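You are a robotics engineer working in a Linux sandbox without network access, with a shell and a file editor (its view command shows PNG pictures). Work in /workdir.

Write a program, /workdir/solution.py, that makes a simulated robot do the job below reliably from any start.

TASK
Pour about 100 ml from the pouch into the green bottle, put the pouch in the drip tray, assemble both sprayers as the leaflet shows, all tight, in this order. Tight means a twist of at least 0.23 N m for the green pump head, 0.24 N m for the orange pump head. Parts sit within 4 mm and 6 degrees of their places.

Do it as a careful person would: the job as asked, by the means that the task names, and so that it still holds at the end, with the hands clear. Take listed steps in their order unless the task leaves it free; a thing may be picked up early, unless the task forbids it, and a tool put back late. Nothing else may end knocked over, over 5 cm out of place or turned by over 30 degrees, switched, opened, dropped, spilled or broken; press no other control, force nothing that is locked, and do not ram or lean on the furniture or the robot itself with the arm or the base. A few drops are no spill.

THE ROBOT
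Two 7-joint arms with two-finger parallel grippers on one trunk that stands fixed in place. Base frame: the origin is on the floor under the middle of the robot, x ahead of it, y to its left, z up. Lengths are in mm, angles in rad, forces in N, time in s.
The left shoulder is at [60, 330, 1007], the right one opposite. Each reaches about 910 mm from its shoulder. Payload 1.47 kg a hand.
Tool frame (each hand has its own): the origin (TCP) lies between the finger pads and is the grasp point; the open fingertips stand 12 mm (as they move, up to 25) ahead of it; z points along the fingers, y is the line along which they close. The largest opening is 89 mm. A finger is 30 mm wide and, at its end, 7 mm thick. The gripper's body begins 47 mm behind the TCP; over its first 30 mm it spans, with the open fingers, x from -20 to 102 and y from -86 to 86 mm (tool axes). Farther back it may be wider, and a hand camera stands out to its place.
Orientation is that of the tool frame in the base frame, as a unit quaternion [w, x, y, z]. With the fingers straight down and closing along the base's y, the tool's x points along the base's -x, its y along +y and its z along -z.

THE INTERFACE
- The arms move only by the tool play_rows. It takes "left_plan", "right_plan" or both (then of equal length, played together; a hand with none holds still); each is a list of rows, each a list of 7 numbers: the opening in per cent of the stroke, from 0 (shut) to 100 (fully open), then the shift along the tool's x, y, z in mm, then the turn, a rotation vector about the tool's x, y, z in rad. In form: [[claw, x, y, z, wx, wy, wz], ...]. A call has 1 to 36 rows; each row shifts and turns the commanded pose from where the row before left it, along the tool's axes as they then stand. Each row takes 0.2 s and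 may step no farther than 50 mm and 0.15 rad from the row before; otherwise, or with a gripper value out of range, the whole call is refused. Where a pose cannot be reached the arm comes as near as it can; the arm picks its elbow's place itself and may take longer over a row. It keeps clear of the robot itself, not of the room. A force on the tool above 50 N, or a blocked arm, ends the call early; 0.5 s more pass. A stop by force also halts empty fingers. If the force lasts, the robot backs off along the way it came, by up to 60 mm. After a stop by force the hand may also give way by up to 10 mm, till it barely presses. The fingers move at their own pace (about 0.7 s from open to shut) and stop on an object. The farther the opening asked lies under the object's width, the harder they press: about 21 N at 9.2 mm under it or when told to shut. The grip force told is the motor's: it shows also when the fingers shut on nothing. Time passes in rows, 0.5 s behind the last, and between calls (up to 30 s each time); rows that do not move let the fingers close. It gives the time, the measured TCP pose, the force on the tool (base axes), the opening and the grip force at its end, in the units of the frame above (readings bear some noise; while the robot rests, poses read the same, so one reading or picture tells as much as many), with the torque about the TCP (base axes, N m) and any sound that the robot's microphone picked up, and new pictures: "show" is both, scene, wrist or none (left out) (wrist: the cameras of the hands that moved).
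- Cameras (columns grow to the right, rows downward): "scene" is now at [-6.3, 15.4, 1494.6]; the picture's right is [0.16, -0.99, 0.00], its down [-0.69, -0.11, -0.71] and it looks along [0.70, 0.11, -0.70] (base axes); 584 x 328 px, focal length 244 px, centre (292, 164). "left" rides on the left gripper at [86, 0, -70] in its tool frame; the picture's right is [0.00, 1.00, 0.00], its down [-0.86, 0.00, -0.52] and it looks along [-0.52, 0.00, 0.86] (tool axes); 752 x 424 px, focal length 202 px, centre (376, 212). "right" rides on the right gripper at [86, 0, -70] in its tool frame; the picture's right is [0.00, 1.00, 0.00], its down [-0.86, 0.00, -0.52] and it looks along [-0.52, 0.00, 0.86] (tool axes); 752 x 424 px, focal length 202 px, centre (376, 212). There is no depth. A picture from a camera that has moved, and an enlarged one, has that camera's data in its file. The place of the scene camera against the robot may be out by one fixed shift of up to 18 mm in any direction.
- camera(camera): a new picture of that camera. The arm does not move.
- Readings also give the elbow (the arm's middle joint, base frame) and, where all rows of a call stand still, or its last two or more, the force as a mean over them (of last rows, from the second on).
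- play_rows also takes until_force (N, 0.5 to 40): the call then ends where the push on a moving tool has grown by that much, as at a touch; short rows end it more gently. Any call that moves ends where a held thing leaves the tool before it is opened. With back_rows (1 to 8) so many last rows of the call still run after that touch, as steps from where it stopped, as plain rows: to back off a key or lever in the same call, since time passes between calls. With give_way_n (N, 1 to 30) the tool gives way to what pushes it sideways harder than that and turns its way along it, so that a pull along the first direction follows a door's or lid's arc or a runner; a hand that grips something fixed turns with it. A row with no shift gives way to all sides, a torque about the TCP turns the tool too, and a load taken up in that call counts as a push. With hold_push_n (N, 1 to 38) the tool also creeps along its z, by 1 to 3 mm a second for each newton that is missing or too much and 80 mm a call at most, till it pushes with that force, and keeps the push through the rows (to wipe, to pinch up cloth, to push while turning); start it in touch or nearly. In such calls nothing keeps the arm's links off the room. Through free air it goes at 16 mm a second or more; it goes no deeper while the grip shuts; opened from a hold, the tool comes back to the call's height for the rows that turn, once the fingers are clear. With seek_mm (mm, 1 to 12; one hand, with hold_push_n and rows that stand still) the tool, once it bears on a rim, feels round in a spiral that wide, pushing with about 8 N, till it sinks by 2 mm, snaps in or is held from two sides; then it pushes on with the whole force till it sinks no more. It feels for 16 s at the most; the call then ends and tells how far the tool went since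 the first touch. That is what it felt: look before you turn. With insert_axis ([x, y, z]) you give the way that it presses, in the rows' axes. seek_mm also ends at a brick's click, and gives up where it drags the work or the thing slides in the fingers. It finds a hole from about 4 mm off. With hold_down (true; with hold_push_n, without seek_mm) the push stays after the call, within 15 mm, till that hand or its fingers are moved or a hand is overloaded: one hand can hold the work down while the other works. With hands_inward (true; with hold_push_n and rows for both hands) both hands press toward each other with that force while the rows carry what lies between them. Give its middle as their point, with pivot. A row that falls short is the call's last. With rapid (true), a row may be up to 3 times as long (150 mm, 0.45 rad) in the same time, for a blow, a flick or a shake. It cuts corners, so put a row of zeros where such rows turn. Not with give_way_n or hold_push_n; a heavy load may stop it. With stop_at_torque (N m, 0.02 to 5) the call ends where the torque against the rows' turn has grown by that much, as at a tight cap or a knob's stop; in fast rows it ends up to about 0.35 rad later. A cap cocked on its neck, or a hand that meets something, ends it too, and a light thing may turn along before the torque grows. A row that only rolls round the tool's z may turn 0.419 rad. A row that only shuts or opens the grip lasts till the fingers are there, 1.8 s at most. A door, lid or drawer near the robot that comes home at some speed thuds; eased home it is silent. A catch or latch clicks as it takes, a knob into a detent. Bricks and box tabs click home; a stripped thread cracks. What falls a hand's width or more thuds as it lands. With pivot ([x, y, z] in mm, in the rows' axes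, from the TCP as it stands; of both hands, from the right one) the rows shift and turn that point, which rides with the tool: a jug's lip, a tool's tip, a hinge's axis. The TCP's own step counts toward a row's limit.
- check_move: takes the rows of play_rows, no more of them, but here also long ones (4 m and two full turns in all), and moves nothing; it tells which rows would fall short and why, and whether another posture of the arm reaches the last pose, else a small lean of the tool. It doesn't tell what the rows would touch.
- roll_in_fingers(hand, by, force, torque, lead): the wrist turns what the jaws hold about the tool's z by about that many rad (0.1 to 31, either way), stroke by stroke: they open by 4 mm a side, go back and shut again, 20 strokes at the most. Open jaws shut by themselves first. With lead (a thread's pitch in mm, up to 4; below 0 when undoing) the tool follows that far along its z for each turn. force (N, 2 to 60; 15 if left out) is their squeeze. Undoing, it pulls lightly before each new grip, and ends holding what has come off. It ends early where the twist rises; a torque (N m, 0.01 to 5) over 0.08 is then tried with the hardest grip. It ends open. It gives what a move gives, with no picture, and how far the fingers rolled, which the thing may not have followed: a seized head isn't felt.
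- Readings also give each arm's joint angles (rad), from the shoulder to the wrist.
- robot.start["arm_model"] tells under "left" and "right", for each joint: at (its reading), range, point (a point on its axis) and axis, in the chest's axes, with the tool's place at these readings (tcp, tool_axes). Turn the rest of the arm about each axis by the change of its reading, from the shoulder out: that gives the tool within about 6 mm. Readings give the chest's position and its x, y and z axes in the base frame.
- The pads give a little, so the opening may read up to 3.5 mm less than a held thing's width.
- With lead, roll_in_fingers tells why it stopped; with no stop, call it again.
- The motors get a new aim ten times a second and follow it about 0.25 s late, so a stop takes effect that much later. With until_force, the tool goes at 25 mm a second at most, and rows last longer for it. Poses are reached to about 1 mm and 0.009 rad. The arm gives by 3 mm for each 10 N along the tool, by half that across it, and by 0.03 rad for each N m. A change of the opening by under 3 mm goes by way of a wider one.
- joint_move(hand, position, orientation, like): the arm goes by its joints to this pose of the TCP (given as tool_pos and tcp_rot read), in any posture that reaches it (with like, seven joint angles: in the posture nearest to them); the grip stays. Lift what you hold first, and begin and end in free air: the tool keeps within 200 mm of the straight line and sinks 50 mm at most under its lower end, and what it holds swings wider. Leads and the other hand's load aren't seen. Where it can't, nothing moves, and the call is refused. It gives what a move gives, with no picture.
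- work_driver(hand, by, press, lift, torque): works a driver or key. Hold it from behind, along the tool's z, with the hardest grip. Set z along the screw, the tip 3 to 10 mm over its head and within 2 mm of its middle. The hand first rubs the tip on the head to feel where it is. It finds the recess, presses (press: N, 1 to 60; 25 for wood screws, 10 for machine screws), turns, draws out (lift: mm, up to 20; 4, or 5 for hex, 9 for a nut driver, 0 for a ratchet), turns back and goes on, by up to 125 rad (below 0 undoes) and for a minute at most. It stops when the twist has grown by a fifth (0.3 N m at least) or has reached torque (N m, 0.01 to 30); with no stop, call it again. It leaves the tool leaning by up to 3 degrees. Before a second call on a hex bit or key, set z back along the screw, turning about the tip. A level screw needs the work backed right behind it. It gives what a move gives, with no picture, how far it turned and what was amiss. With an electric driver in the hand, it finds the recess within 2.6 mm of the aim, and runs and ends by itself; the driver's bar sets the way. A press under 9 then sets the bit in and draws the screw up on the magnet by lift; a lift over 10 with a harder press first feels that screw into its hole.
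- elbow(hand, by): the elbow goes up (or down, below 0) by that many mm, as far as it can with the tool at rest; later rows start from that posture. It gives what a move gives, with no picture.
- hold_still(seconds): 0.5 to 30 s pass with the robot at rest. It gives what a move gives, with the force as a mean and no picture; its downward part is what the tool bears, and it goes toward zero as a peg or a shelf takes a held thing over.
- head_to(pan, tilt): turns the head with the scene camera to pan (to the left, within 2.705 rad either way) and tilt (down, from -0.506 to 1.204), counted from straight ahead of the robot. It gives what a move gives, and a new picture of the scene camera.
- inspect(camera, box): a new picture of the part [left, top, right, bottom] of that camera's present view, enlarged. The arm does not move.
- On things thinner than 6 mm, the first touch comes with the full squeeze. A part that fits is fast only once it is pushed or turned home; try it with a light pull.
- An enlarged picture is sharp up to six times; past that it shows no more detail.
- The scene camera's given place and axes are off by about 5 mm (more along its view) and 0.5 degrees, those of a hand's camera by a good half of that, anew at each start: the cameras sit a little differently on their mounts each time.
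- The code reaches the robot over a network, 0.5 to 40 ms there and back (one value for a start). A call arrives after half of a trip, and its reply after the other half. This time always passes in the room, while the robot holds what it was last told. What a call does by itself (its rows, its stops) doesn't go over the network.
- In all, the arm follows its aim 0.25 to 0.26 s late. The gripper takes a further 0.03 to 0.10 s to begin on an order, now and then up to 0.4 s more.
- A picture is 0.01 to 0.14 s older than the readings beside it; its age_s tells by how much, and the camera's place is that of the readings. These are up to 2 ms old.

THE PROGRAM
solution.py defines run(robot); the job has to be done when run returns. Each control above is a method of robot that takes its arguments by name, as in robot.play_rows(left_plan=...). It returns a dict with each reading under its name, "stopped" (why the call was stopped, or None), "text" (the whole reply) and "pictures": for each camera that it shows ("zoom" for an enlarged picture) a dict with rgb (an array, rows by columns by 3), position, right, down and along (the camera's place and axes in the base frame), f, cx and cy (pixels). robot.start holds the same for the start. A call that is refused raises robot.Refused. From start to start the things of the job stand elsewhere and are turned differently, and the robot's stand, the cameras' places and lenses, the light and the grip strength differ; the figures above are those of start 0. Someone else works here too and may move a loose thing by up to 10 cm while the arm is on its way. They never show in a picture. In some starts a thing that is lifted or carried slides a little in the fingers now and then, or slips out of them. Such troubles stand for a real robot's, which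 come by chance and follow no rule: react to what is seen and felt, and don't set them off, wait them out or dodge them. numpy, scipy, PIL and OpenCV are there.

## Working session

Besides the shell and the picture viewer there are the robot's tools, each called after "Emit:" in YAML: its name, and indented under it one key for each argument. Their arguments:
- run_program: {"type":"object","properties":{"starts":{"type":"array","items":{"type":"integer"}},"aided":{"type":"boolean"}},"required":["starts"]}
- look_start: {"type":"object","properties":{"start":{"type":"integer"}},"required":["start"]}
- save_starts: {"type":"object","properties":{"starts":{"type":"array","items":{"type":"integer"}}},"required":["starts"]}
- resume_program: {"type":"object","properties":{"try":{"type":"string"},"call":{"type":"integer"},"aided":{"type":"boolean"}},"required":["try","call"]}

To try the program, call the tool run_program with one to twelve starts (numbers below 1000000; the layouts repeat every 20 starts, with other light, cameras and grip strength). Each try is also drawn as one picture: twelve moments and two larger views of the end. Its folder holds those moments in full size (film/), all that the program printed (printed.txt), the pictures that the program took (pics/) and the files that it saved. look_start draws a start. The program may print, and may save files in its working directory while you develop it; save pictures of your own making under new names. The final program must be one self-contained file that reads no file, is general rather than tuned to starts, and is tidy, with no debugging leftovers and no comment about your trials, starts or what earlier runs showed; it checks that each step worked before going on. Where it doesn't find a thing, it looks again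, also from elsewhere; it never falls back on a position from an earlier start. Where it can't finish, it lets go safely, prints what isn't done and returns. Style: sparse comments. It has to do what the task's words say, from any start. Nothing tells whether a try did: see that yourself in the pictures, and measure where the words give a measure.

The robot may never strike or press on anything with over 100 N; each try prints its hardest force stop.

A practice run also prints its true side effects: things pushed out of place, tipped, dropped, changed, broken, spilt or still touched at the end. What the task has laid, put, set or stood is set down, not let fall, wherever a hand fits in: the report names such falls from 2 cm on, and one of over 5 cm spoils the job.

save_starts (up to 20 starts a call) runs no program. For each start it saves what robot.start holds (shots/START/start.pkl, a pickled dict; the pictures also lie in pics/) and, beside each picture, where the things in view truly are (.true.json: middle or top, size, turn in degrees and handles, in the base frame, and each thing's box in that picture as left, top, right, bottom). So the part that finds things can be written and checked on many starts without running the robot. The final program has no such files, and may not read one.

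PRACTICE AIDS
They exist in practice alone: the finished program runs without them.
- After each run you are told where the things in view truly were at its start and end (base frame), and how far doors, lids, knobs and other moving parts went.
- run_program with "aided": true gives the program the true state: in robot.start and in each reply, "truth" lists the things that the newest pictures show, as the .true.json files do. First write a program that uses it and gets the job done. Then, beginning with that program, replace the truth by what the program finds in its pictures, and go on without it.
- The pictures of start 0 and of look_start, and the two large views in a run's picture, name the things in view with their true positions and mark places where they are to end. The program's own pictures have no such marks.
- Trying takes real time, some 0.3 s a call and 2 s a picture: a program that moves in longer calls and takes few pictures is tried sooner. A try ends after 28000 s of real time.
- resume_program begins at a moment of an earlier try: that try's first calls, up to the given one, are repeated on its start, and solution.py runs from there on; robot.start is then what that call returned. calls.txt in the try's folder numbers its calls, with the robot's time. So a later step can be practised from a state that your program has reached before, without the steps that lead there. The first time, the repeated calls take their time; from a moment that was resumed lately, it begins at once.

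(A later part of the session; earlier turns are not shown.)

```bash
cd /workdir; ls; ls dev dev/src dev/x; wc -l dev/src/* dev/x/*; cat dev/mk.sh lg.sh last.sh
```

```text
__pycache__
dev
last.sh
lg.sh
pics
runs
shots
solution.py
start0
tmp
truth_all.py
dev:
base0.py
e1.py
e2.py
e3.py
e4.py
e5.py
e6.py
e7.py
e8.py
kin0.py
log.txt
mk.sh
mont.py
ortho.py
src
t1.py
t2.py
x

dev/src:
10_geom.py
20_models.py
40_kin.py
50_hand.py

dev/x:
cell0.py
dbg1.py
dbg2.py
dbg3.py
p1.py
p2.py
p3.py
p4.py
p5.py
p6.py
  178 dev/src/10_geom.py
   78 dev/src/20_models.py
  168 dev/src/40_kin.py
  256 dev/src/50_hand.py
  125 dev/x/cell0.py
   14 dev/x/dbg1.py
   13 dev/x/dbg2.py
   18 dev/x/dbg3.py
   27 dev/x/p1.py
   18 dev/x/p2.py
   25 dev/x/p3.py
   22 dev/x/p4.py
   12 dev/x/p5.py
    9 dev/x/p6.py
  963 total
#!/bin/bash
cd /workdir/dev; cat src/10_geom.py src/20_models.py src/40_kin.py src/50_hand.py x/cell0.py "$@" > ../solution.py; python3 -m py_compile ../solution.py
#!/bin/bash
cat ${1:-$(/workdir/last.sh)}/log.txt | sed 's/ oF.*oT\[[^]]*\]//; s/ T\[[^]]*\]//' | cut -c1-250 | grep -v ' pic '
ls -d /workdir/runs/* | tail -1
```

```bash
cd /workdir; cat dev/src/10_geom.py dev/src/20_models.py
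```

```text
"""Fill the green bottle from the pouch, stow the pouch and assemble both sprayers.

Poses are 4x4 matrices in the base frame; lengths are in mm.
"""
import itertools
import time

import cv2
import numpy as np
from scipy import ndimage
from scipy.sparse import csgraph
from scipy.spatial.transform import Rotation

X, Y, Z = np.eye(3)
rad = np.radians
CHANCE = np.random.default_rng(0)


class Trouble(Exception):
    """A step did not work out."""


# ---------------------------------------------------------------- geometry

def norm(v):
    return np.sqrt(np.sum(np.square(v), axis=-1))


def unit(v):
    return v / np.maximum(norm(v), 1e-9)[..., None]


def dot(a, b):
    return np.sum(a * b, axis=-1)


def wrap(angle):
    return (angle + np.pi) % (2 * np.pi) - np.pi


def heading(angle):
    return np.stack([np.cos(angle), np.sin(angle), np.zeros_like(angle)], -1)


def bearing(v):
    return np.arctan2(v[..., 1], v[..., 0])


def rot(v):
    v = np.array(v, float)
    return Rotation.from_rotvec(v.reshape(-1, 3)).as_matrix().reshape(v.shape + (3,))


def rotvec(R):
    return Rotation.from_matrix(np.array(R).reshape(-1, 3, 3)).as_rotvec().reshape(R.shape[:-1])


def pose(p=(0, 0, 0), R=np.eye(3)):
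    p = np.asarray(p, float)
    T = np.zeros(np.broadcast_shapes(p.shape[:-1], R.shape[:-2]) + (4, 4))
    T[..., :3, :3], T[..., :3, 3], T[..., 3, 3] = R, p, 1
    return T


def turn(v):
    return pose(R=rot(v))


def upright(p, yaw):
    return pose(p, rot(np.multiply.outer(yaw, Z)))


def axes(z, x):
    """Rotation with the given z axis and its x axis as near to x as can be."""
    z = unit(z)
    x = unit(x - z * dot(x, z)[..., None])
    return np.stack(np.broadcast_arrays(x, np.cross(z, x), z), -1)


def inv(T):
    return np.linalg.inv(T)


def at(T):
    return T[..., :3, 3]


def apply(T, points):
    points = np.asarray(points, float)
    origin = at(T) if points.ndim == 1 else at(T)[..., None, :]
    return points @ np.swapaxes(T[..., :3, :3], -1, -2) + origin


def shifted(T, v):
    return pose(at(T) + v, T[..., :3, :3])


def backed(T, distance):
    return shifted(T, -distance * T[..., :3, 2])


def about(point, v):
    """The turn by rotation vector v about a point."""
    return pose(point) @ turn(v) @ pose(-point)


def twist(A, B):
    """Rotation vector, in the base frame, that turns A into B."""
    return rotvec(B[..., :3, :3] @ np.swapaxes(A[..., :3, :3], -1, -2))


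def lean(T):
    return np.arccos(np.clip(T[..., 2, 2], -1, 1))


def between(keys, step, angle):
    """Poses along straight legs through the key poses (axis -3), the first one included."""
    out = [keys[..., 0, :, :]]
    for k in range(1, keys.shape[-3]):
        A, B = keys[..., k - 1, :, :], keys[..., k, :, :]
        d, w = at(B) - at(A), twist(A, B)
        n = int(np.ceil(max(norm(d).max() / step, norm(w).max() / angle, 1)))
        out += [pose(at(A) + d * i / n, rot(w * i / n) @ A[..., :3, :3]) for i in range(1, n + 1)]
    return np.stack(out, -3)


def legs(*keys):
    return np.stack(np.broadcast_arrays(*keys), -3)


class Solid:
    """A box whose upright edges are grown by a radius; with no width it is a cylinder."""

    def __init__(self, T, half, radius=0.0):
        self.T, self.half, self.radius = T, np.array(half, float), radius

    def moved(self, T, pad=0.0):
        return Solid(T @ self.T, self.half + pad * Z, self.radius + pad)

    def extent(self):
        return np.abs(self.T[:3, :3]) @ (self.half + self.radius * (X + Y))

    def distance(self, points):
        d = np.abs((points - at(self.T)) @ self.T[:3, :3]) - self.half
        side = norm(np.maximum(d[..., :2], 0)) + np.minimum(d[..., :2].max(-1), 0) - self.radius
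        outside = np.hypot(np.maximum(side, 0), np.maximum(d[..., 2], 0))
        return outside + np.minimum(np.maximum(side, d[..., 2]), 0)


def block(low, high):
    low, high = np.array(low, float), np.array(high, float)
    return Solid(pose((low + high) / 2), np.abs(high - low) / 2)


def rod(a, b, radius):
    a, b = np.array(a, float), np.array(b, float)
    side = X if abs(unit(b - a)[0]) < 0.9 else Y
    return Solid(pose((a + b) / 2, axes(b - a, side)), [0, 0, norm(b - a) / 2], radius)


ROOMY = 20.0


def clearance(centres, radii, solids):
    """Least gap, up to ROOMY, between each set of balls (axis -2) and the solids."""
    points = centres.reshape(-1, 3)
    r = np.broadcast_to(radii, centres.shape[:-1]).ravel()
    gap = np.full(len(points), ROOMY)
    x, y, z = np.ascontiguousarray(points.T)
    bottom = z - r - ROOMY
    for solid in solids:
        middle, extent = at(solid.T), solid.extent()
        near = np.flatnonzero(bottom < middle[2] + extent[2])
        near = near[np.abs(y[near] - middle[1]) < r[near] + extent[1] + ROOMY]
        near = near[np.abs(x[near] - middle[0]) < r[near] + extent[0] + ROOMY]
        if len(near):
            gap[near] = np.minimum(gap[near], solid.distance(points[near]) - r[near])
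    return gap.reshape(centres.shape[:-1]).min(-1)


# ---------------------------------------------------------------- the things

TABLE, MAT = 740.0, 749.0


def beads(a, b, radius):
    """Rows of x, y, z, radius for a string of balls from a to b."""
    count = int(np.ceil(norm(np.subtract(a, b)) / radius)) + 1
    return np.linspace([*a, radius], [*b, radius], count)


def post(radius, low, high):
    return rod(low * Z, high * Z, radius)


class Shape:
    def __init__(self, solids, balls=()):
        self.solids = solids
        self.balls = np.vstack([np.zeros((0, 4)), *balls])


SHAPES = {
    "bottle": Shape([post(26, 0, 122), post(17, 122, 150)],
                    [beads([0, 0, 26], [0, 0, 104], 26), beads([0, 0, 133], [0, 0, 133], 17)]
                    + [beads([x, -13, 8], [x, 13, 8], 8) for x in (-13, 13)]),
    "tube": Shape([post(3.5, 0, 140), post(16.5, 139, 144), post(6.5, 144, 156)],
                  [beads([0, 0, 4], [0, 0, 130], 4)]),
    "head": Shape([post(21, 0, 22), post(9, 22, 34), block([-22, -8, 32], [24, 8, 52]),
                   block([24, -6, 36], [42, 6, 48])],
                  [beads([x, -9, 9], [x, 9, 9], 9) for x in (-9, 9)]
                  + [beads([-14, 0, 42], [34, 0, 42], 9)]),
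    "trigger": Shape([block([-31.5, -9.5, 0], [-10.7, 9.5, 10]), block([-10.7, -6.5, 0], [31.5, 6.5, 14])],
                     [beads([-27, y, 5], [-15, y, 5], 5) for y in (-4.5, 4.5)]
                     + [beads([-8, 0, 6], [26, 0, 10], 6)]),
    "nozzle": Shape([post(9, 0, 17)], [beads([0, 0, 8.5], [0, 0, 8.5], 8.5)]),
    "hood": Shape([block([-30.5, -11.5, 0], [30.5, 11.5, 25])],
                  [beads([-20, 0, 12], [20, 0, 12], 11.5)]),
    "holder": Shape([block([-120, -42, 0], [120, 42, 38])],
                    [beads([-103, y, 19], [103, y, 19], 19) for y in (-25, 25)]),
    "pouch": Shape([block([-52, -28, 0], [52, 28, 125]), block([-60, -20, 125], [60, 20, 190]),
                    block([-63, -10, 190], [63, 10, 251])],
                   [beads([x, 0, 26], [x * 1.2, 0, 170], 26) for x in (-28, 0, 28)]
                   + [beads([-50, 0, z], [50, 0, z], 14) for z in (208, 237)]),
    "stand": Shape([block([-48, -32, 0], [48, 32, 162])]),
    "tray": Shape([block([-87, -44.5, 0], [87, 44.5, 12])]),
    "mat": Shape([block([-175, -450, 0], [175, 450, 9])]),
}


class Thing:
    """Something on the table or in a hand. What is seated on it rides along."""

    def __init__(self, kind, colour=None):
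        self.kind, self.colour, self.shape = kind, colour, SHAPES[kind]
        self.T = None
        self.riders = []
        self.wet = kind == "pouch"

    def __str__(self):
        return f"{self.colour} {self.kind}" if self.colour else self.kind

    def family(self):
        return [self] + [thing for rider in self.riders for thing in rider.family()]

    def move(self, T):
        for rider in self.riders:
            rider.move(T @ inv(self.T) @ rider.T)
        self.T = T

    def solids(self):
        return [] if self.T is None else [solid.moved(self.T) for solid in self.shape.solids]

    def balls(self):
        """Balls that cover it and its riders, in its own frame."""
        return np.vstack([np.column_stack([apply(inv(self.T) @ thing.T, thing.shape.balls[:, :3]),
                                           thing.shape.balls[:, 3]]) for thing in self.family()])
```

```bash
cd /workdir; cat dev/src/40_kin.py dev/src/50_hand.py
```

```text
# ---------------------------------------------------------------- arm model

UPPER, FORE, WRIST = (52.5, 293.0), (77.5, 342.5), (76.0, 247.0)  # sideways offset, length
STRETCH = 640.0
UNBENT = 0.1  # below this angle of joint 6 the wrist is bent back
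STROKE = 88.9
LENS = pose([86, 0, -70], axes(np.array([-0.517, 0, 0.856]), Y))


def tip(width):
    """How far the fingertips stand ahead of the TCP at this opening."""
    return np.sqrt(55.0 ** 2 - (width / 2 - 9) ** 2) - 30


def knuckle(width):
    return 47 + 0.38 * width, -41 - 0.08 * width - 0.0024 * width ** 2


def hand_balls(width):
    """Rows of x, y, z, radius that cover the hand, in the tool frame."""
    t, y = tip(width), width / 2
    ky, kz = knuckle(width)
    half = [(x, y + 3.5, t - z, 3.5) for x in (-11.5, 0, 11.5) for z in (3.5, 11)]
    half += [(x, y + 7, t - z, 8) for x in (-8, 8) for z in (18, 31)]
    half += [(0, y + 9, t - 45, 14), (0, (y + 9 + ky) / 2, (t - 45 + kz) / 2, 12),
             (0, ky, kz, 12), (0, ky - 15, kz - 14, 12), (0, 11, -67, 25), (0, 32, -67, 25),
             (0, 24, -95, 33), (0, 14, -128, 41), (0, 46, -160, 16)]
    middle = [(0, 0, -165, 45), (0, 0, -205, 50), (0, 0, -268, 62),
              (90, 0, -82, 23), (65, 0, -103, 14), (48, 0, -115, 14)]
    return np.vstack([half, np.array(half) * [1, -1, 1, 1], middle])


def hand_solids(width):
    t, y = tip(width), width / 2
    ky, kz = knuckle(width)
    return [block([-15, y, t - 52], [15, y + 15, t]), block([-15, -y, t - 52], [15, -y - 15, t]),
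            block([-9, -ky - 7, kz - 25], [9, ky + 7, kz + 14]),
            block([-22, -51, -80], [22, 51, -47]), block([-37, -51, -175], [37, 51, -80]),
            block([72, -14, -99], [107, 14, -65]), rod([85, 0, -88], [30, 0, -128], 9),
            rod([0, 0, -175], [0, 0, -315], 48)]


def spin(a, b, angle):
    c, s = np.cos(angle)[..., None], np.sin(angle)[..., None]
    return c * a + s * b, c * b - s * a


def swing(a, b, axis):
    return np.arctan2(dot(np.cross(a, b), axis), dot(a, b))


class Linkage:
    """Kinematics of one arm. Every method takes batches."""

    def __init__(self, model, chest):
        self.shoulder = np.array(model["point"][0]) + chest
        flip = np.sign(model["axis"][0][2])
        self.signs = np.array([flip, 1, flip, 1, flip, 1, flip])
        self.low, self.high = np.array(model["range"]).T

    def forward(self, q):
        """Tool pose, and a point on and the direction of each joint's axis."""
        x, y, z, shoulder = (np.broadcast_to(v, q.shape[:-1] + (3,))
                             for v in (X, Y, Z, self.shoulder))
        directions = [z]
        x, y = spin(x, y, q[..., 0])
        z, x = spin(z, x, q[..., 1])
        directions += [y, z]
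        x, y = spin(x, y, q[..., 2])
        elbow = shoulder + UPPER[0] * x + UPPER[1] * z
        z, x = spin(z, x, q[..., 3])
        directions += [y, z]
        wrist = elbow - FORE[0] * x + FORE[1] * z
        x, y = spin(x, y, q[..., 4])
        z, x = spin(z, x, q[..., 5])
        directions += [y, z]
        tcp = wrist - WRIST[0] * x + WRIST[1] * z
        x, y = spin(-x, -y, q[..., 6])
        points = np.stack([shoulder, shoulder, shoulder, elbow, wrist, wrist, tcp], -2)
        return pose(tcp, np.stack([x, y, z], -1)), points, np.stack(directions, -2)

    def tool(self, q):
        return self.forward(q)[0]

    def balls(self, q):
        T, points, directions = self.forward(q)
        elbow, wrist = points[..., 3, :], points[..., 4, :]
        hinge, fore, side = (directions[..., i, :] for i in (3, 4, 5))
        balls = [(wrist - a * fore - b * side, r) for a, b, r in (
            (0, 0, 58), (0, 48, 56), (58, 68, 56), (115, 50, 58), (80, 0, 52), (165, 0, 58),
            (230, 0, 60), (300, 0, 66))]
        balls += [((wrist + at(backed(T, WRIST[1] + 15))) / 2, 60), (elbow, 75),
                  (elbow - 70 * hinge, 70), ((elbow + self.shoulder) / 2, 80)]
        return np.stack([c for c, _ in balls], -2), np.array([r for _, r in balls], float)

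    def solids(self, q):
        _, points, directions = self.forward(q)
        elbow, wrist = points[3:5]
        hinge, fore, side = directions[3:6]
        return [rod(wrist + 35 * side, wrist - 95 * side, 50), rod(wrist, wrist - 370 * fore, 55),
                rod(wrist - 65 * side, wrist - 65 * side - 150 * fore, 48),
                rod(elbow + 55 * hinge, elbow - 120 * hinge, 70), rod(self.shoulder, elbow, 80)]

    def slack(self, T):
        """How much farther the arm could stretch at this tool pose."""
        d = at(backed(T, WRIST[1])) - self.shoulder
        along = dot(d, T[..., :3, 2])
        across = np.sqrt(np.maximum(dot(d, d) - along ** 2, 0))
        return STRETCH - np.hypot(along, across - WRIST[0])

    def postures(self, T, count=3):
        """The most comfortable distinct joint vectors for each pose, and their costs."""
        T = T[:, None]
        q7 = np.tile(np.linspace(-2.9, 2.9, 49), 2)
        branch = np.repeat([1, -1], 49)
        x6, y6 = spin(-T[..., :3, 0], -T[..., :3, 1], -q7)
        d = at(backed(T, WRIST[1])) + WRIST[0] * x6 - self.shoulder
        span, d = norm(d), unit(d)
        upper, fore = np.hypot(*UPPER), np.hypot(*FORE)
        bend = np.arccos(np.clip((span ** 2 - upper ** 2 - fore ** 2) / (2 * upper * fore), -1, 1))
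        q4 = bend + np.arctan2(*UPPER) + np.arctan2(*FORE)
        dip = np.arctan2(upper * np.sin(bend), fore + upper * np.cos(bend)) + np.arctan2(*FORE)
        left = unit(np.cross(Z, d))
        up = np.cross(d, left)
        a, b = dot(up, y6), dot(left, y6)
        ratio = dot(d, y6) / np.tan(dip) / np.maximum(np.hypot(a, b), 1e-9)
        swivel = wrap(np.arctan2(b, a) + branch * np.arccos(np.clip(ratio, -1, 1)))
        up, y4 = spin(up, left, swivel)
        z5 = spin(d, up, -dip)[0]
        z3 = spin(d, up, q4 - dip)[0]
        y2 = unit(np.cross(Z, z3))
        y2 = y2 * np.sign(dot(y2, y4 + left))[..., None]
        q = np.stack([swing(Y, y2, Z), swing(Z, z3, y2), swing(y2, y4, z3), q4, swing(y4, y6, z5),
                      swing(z5, T[..., :3, 2], y6), np.broadcast_to(q7, q4.shape)], -1)
        margin = np.minimum(q - self.low, self.high - q).min(-1)
        cost = (swivel ** 2 + q ** 2 @ [0, 0, 0.2, 0, 0.08, 0, 0.08]
                + np.maximum(UNBENT - q[..., 5], 0) * (0.3 + 0.3 * q[..., 4] ** 2)
                + 3 * np.maximum(0.4 - margin, 0) + np.maximum(span - STRETCH + 25, 0) / 25)
        cost[(np.abs(ratio) > 1) | (span > STRETCH) | (span < 230) | (margin < 0.1)
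             | (np.abs(swivel) > 1.6) | (q[..., 5] > 2.3)] = np.inf
        rows, picks, costs = np.arange(len(q)), [], []
        for _ in range(count):
            best = cost.argmin(1)
            picks.append(q[rows, best])
            costs.append(cost[rows, best])
            cost[np.abs(q - picks[-1][:, None])[..., 4:].max(-1) < 0.45] = np.inf
        return np.stack(picks, 1), np.stack(costs, 1)

    def track(self, q, path):
        """Joint paths that follow the tool paths as the controller does, and which are sound."""
        out, sound = [q], np.ones(len(q), bool)
        for k in range(1, path.shape[1]):
            errors = []
            for _ in range(3):
                T, points, directions = self.forward(q)
                e = np.hstack([(at(path[:, k]) - at(T)) / 300,
                               np.cross(T[:, :3, :3], path[:, k, :3, :3], axis=1).sum(2) / 2])
                J = np.concatenate([np.cross(directions, at(T)[:, None] - points) / 300,
                                    directions], -1)
                gram = np.swapaxes(J, 1, 2) @ J + 1e-4 * np.eye(6)
                q = q + np.clip((J @ np.linalg.solve(gram, e[..., None]))[..., 0], -0.5, 0.5)
                errors.append(norm(e))
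            sound &= (errors[-1] < 0.004) & (np.abs(q - out[-1]).max(1) < 9 * errors[0] + 0.02)
            sound &= np.minimum(q - self.low, self.high - q).min(1) > 0.08
            out.append(q)
        return np.stack(out, 1), sound


# ---------------------------------------------------------------- moving an arm

TABLE_TOP = block([455, -900, TABLE - 60], [1250, 900, TABLE])
FURNITURE = [block([965, -900, TABLE], [1250, 900, 1020]),  # the leaflet stands somewhere here
             block([-200, -200, 0], [110, 200, 1000]), post(60, 1000, 1400), post(110, 1400, 1600),
             block([500, -900, 1520], [1250, 900, 2000])]


def cover(width, load=None, hold=None):
    """Centres (a set for each hold) and radii of balls round a hand and its load, in the tool frame."""
    own = hand_balls(width)
    if load is None:
        return own[:, :3], own[:, 3]
    extra = load.balls()
    held = apply(hold, extra[:, :3])
    centres = np.broadcast_to(own[:, :3], held.shape[:-2] + own[:, :3].shape)
    return np.concatenate([centres, held], -2), np.append(own[:, 3], extra[:, 3])


class Space:
    """What a hand has to keep clear of. It may come close to the ground and to `near` things."""

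    def __init__(self, hand, near=(), skip=(), alone=False):
        cell = hand.cell
        skip = [*skip, *(hand.load.family() if hand.load else [])]
        things = [thing for thing in cell.things if thing not in skip]
        near = [cell.mat, *near]
        self.close = [TABLE_TOP] + [s for t in things if t in near for s in t.solids()]
        self.wide = FURNITURE + [s for t in things if t not in near for s in t.solids()]
        self.wide += cell.unseen + ([] if alone else hand.other.solids())

    def gap(self, centres, radii):
        touch = clearance(centres, radii, self.close)
        return np.minimum(clearance(centres, radii, self.wide), np.where(touch < -0.3, touch, ROOMY))


class Hand:
    def __init__(self, cell, name, start):
        self.cell, self.name = cell, name
        self.side = 1 if name == "left" else -1
        self.link = Linkage(start["arm_model"][name], start["chest position"])
        self.other = self.load = self.hold = None
        self.read(start)
        self.aim, self.opening = self.T, self.width
        self.rest = np.array([0.5 * self.side, -0.3, 0, 1.85, 0, 1.4, 0])

    def read(self, reply):
        def reading(key):
            return np.array(reply[f"{self.name}_{key}"], float)

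        self.T = pose(reading("tool_pos"), Rotation.from_quat(np.roll(reading("tcp_rot"), -1)).as_matrix())
        self.q = reading("joint angles") * self.link.signs
        self.width, self.torque = float(reading("width")), reading("torque")
        self.force = reading("mean force" if f"{self.name}_mean force" in reply else "force")
        if self.load:
            self.load.move(self.T @ self.hold)

    def solids(self):
        return [s.moved(self.T) for s in hand_solids(self.width)] + self.link.solids(self.q)

    def balls(self):
        return cover(self.width, self.load, self.hold)

    def rows(self, path):
        steps = inv(path[:-1]) @ path[1:]
        claw = np.full(len(steps), np.clip(self.opening / STROKE * 100, 0, 100))
        return np.column_stack([claw, at(steps), rotvec(steps[:, :3, :3])]).tolist()

    def play(self, *keys, step=40.0, angle=0.13, **options):
        """Move along straight legs through the key poses."""
        path = [self.aim]
        for key in keys:
            path += list(between(legs(path[-1], key), step, angle)[1:])
        for first in range(0, len(path) - 1, 36):
            part = np.array(path[first:first + 37])
            reply = self.cell.call("play_rows", **{f"{self.name}_plan": self.rows(part)}, **options)
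            cut_short = reply["stopped"] or "out of reach" in reply["text"]
            yielded = "hold_push_n" in options or "give_way_n" in options
            self.aim = self.T if cut_short or yielded else part[-1]
            if cut_short:
                break
        return reply

    def go(self, *keys, **options):
        reply = self.play(*keys, **options)
        if reply["stopped"] or norm(at(self.T) - at(keys[-1])) > 8:
            raise Trouble(f"the {self.name} arm fell short: {reply['stopped'] or 'out of reach'}")

    def settle(self, T, within=0.7):
        """Go to a pose in free air and take up what the arm falls short by."""
        self.go(T)
        for _ in range(2):
            if norm(at(T) - at(self.T)) > within:
                self.play(shifted(self.aim, 0.6 * (at(T) - at(self.T))))

    def grip(self, opening):
        self.opening = float(np.clip(opening, 0, STROKE))
        return self.play(self.aim)

    def jump(self, q):
        """Go to a posture by the joints, and tell whether the controller took the order."""
        T = self.link.tool(q)
        try:
            reply = self.cell.call(
                "joint_move", hand=self.name, position=at(T).tolist(), like=(q * self.link.signs).tolist(),
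                orientation=np.roll(Rotation.from_matrix(T[:3, :3]).as_quat(), 1).tolist())
        except self.cell.robot.Refused:
            return False
        self.aim = self.T if reply["stopped"] else T
        if reply["stopped"]:
            raise Trouble(f"the {self.name} arm was stopped: {reply['stopped']}")
        return True

    def sweep(self, start, end):
        """Take the tool along a way that is straight in joint space.

        joint_move keeps to such a way only if it is short and the wrist isn't bent back.
        """
        path = self.link.tool(np.linspace(start, end, 13))
        way = at(path)
        if end[5] > UNBENT:
            bulge = norm(way - np.linspace(way[0], way[-1], 13)).max()
            if bulge > 150 or way[:, 2].min() < way[[0, -1], 2].min() - 35:
                self.sweep(start, (start + end) / 2)
                self.sweep((start + end) / 2, end)
                return
            if self.jump(end):
                return
        rows = max(norm(np.diff(way, axis=0)).max() / 44, norm(twist(path[:-1], path[1:])).max() / 0.135)
        self.go(*self.link.tool(np.linspace(start, end, int(12 * rows) + 2)[1:]), step=49, angle=0.148)

    def rate(self, strokes, space, balls, bias=0.0, enough=6, least=2.0):
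        """Cost of each stroke (a row of key poses), inf if it won't do, and its first posture.

        The likelier strokes are tried first, until enough of them are good.
        """
        centres, radii = np.broadcast_to(balls[0], (len(strokes),) + balls[0].shape[-2:]), balls[1]
        slack = self.link.slack(strokes).min(1)
        bias = bias + np.where(slack > 0, np.maximum(30 - slack, 0) / 30, np.inf)
        order = np.argsort(bias)[:np.isfinite(bias).sum()]
        costs, firsts = np.full(len(strokes), np.inf), np.zeros((len(strokes), 7))
        for k in range(0, len(order), 48):
            if np.isfinite(costs).sum() >= enough:
                break
            some = order[k:k + 48]
            some = some[space.gap(apply(strokes[some], centres[some, None]), radii).min(1) > least]
            if len(some) == 0:
                continue
            Q, comfort = self.link.postures(strokes[some, 0])
            i, j = np.nonzero(np.isfinite(comfort))
            if len(i) == 0:
                continue
            path = between(strokes[some], 12, 0.1)
            gap = space.gap(apply(path, centres[some, None]), radii).min(1)[i]
            joints, sound = self.link.track(Q[i, j], between(strokes[some[i]], 50, 0.2))
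            gap = np.minimum(gap, space.gap(*self.link.balls(joints)).min(1))
            comfort[i, j] += np.where(sound & (gap > least), 2 * (1 - gap / ROOMY) ** 2, np.inf)
            comfort += 0.05 * np.abs(Q - self.q).max(-1)
            costs[some] = bias[some] + comfort.min(1)
            firsts[some] = Q[np.arange(len(some)), comfort.argmin(1)]
        return costs, firsts

    def begin(self, strokes, space, balls, bias=0.0, **options):
        """Travel to the start of the best of these strokes, and tell which it is."""
        costs, firsts = self.rate(strokes, space, balls, bias, **options)
        best = int(costs.argmin())
        if np.isinf(costs[best]):
            raise Trouble(f"the {self.name} arm has no room or reach")
        self.travel(firsts[best])
        return best

    def stopovers(self, goal, scattered):
        """Postures through which a way from here to the goal may lead."""
        anchors = np.linspace(self.q, goal, 5)
        T = self.link.tool(anchors)
        inward = unit((self.link.shoulder - at(T)) * (X + Y))
        ends = [backed(T, 50), backed(T, 110)]
        ends += [shifted(T, up * Z + back * inward) for up, back in (
            (50, 0), (110, 30), (200, 80), (300, 160), (40, 130), (130, 230))]
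        nod = rot(0.6 * np.cross(Z, T[:, :3, 2]))
        ends += [pose(at(T) + up * Z, nod @ T[:, :3, :3]) for up in (30, 130)]
        starts = np.tile(T, (len(ends), 1, 1))
        joints, sound = self.link.track(np.tile(anchors, (len(ends), 1)),
                                        between(legs(starts, np.vstack(ends)), 60, 1))
        homes = [np.append(self.rest[:n], q[n:]) for q in (self.q, goal) for n in (4, 6)]
        nodes = np.vstack([joints[sound, -1], homes, self.rest])
        seeds = CHANCE.choice(np.vstack([nodes, [self.q, goal] * 15]), scattered)
        extra = seeds + CHANCE.normal(size=seeds.shape) * [0.25, 0.2, 0.25, 0.2, 0.6, 0.5, 0.6]
        return np.vstack([nodes, np.clip(extra, self.link.low + 0.15, self.link.high - 0.15)])

    def route(self, goal, margin, scattered):
        """Postures that lead to the goal by joint moves with this much room, or None."""
        space, (centres, radii) = Space(self), self.balls()
        solids = space.close + space.wide

        def gaps(Q):
            return np.minimum(clearance(apply(self.link.tool(Q), centres), radii, solids),
                              clearance(*self.link.balls(Q), solids) + 8)

        def free(a, b):
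            Q = np.linspace(a, b, int(np.abs(b - a) @ [40, 40, 30, 35, 20, 20, 8]) + 3)
            gap = gaps(Q)
            ramp = np.arange(len(Q)) * 0.7 - 1.5
            if (gap < np.minimum(margin, np.minimum(gap[0] + ramp, gap[-1] + ramp[::-1]))).any():
                return False
            path = self.link.tool(np.linspace(a, b, len(Q) // 8 + 3))
            if self.load and self.load.wet:
                leans = lean(path @ self.hold)
                if leans.max() > max(leans[0], leans[-1]) + 0.2:
                    return False
            if b[5] > UNBENT:
                return True
            joints, sound = self.link.track(a[None], path[None])
            return sound[0] and np.abs(joints[0, -1] - b)[3:].max() < 0.2

        if free(self.q, goal):
            return [goal]
        nodes = self.stopovers(goal, scattered)
        nodes = np.vstack([self.q, goal, nodes[gaps(nodes) > margin]])
        lengths = 0.7 + norm(nodes[:, None] - nodes)
        checked = set()
        while True:
            previous = csgraph.dijkstra(lengths, indices=1, return_predecessors=True)[1]
            if previous[0] < 0:
                return None
            way = [0]
            while way[-1] != 1:
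                way.append(previous[way[-1]])
            for a, b in zip(way, way[1:]):
                if (a, b) not in checked and not free(nodes[a], nodes[b]):
                    lengths[b, a] = 0
                    break
                checked.add((a, b))
            else:
                return list(nodes[way[1:]])

    def travel(self, goal):
        if np.abs(goal - self.q).max() < 0.01:
            return
        way = self.route(goal, 18, 0) or self.route(goal, 10, 60) or self.route(goal, 6, 120)
        if way is None:
            raise Trouble(f"the {self.name} arm finds no way")
        for start, end in zip([self.q] + way, way):
            self.sweep(start, end)

    def park(self):
        self.travel(self.rest)

    def attach(self, thing):
        self.load, self.hold = thing, inv(self.T) @ thing.T

    def release(self, opening):
        self.load = self.hold = None
        self.grip(opening)
```

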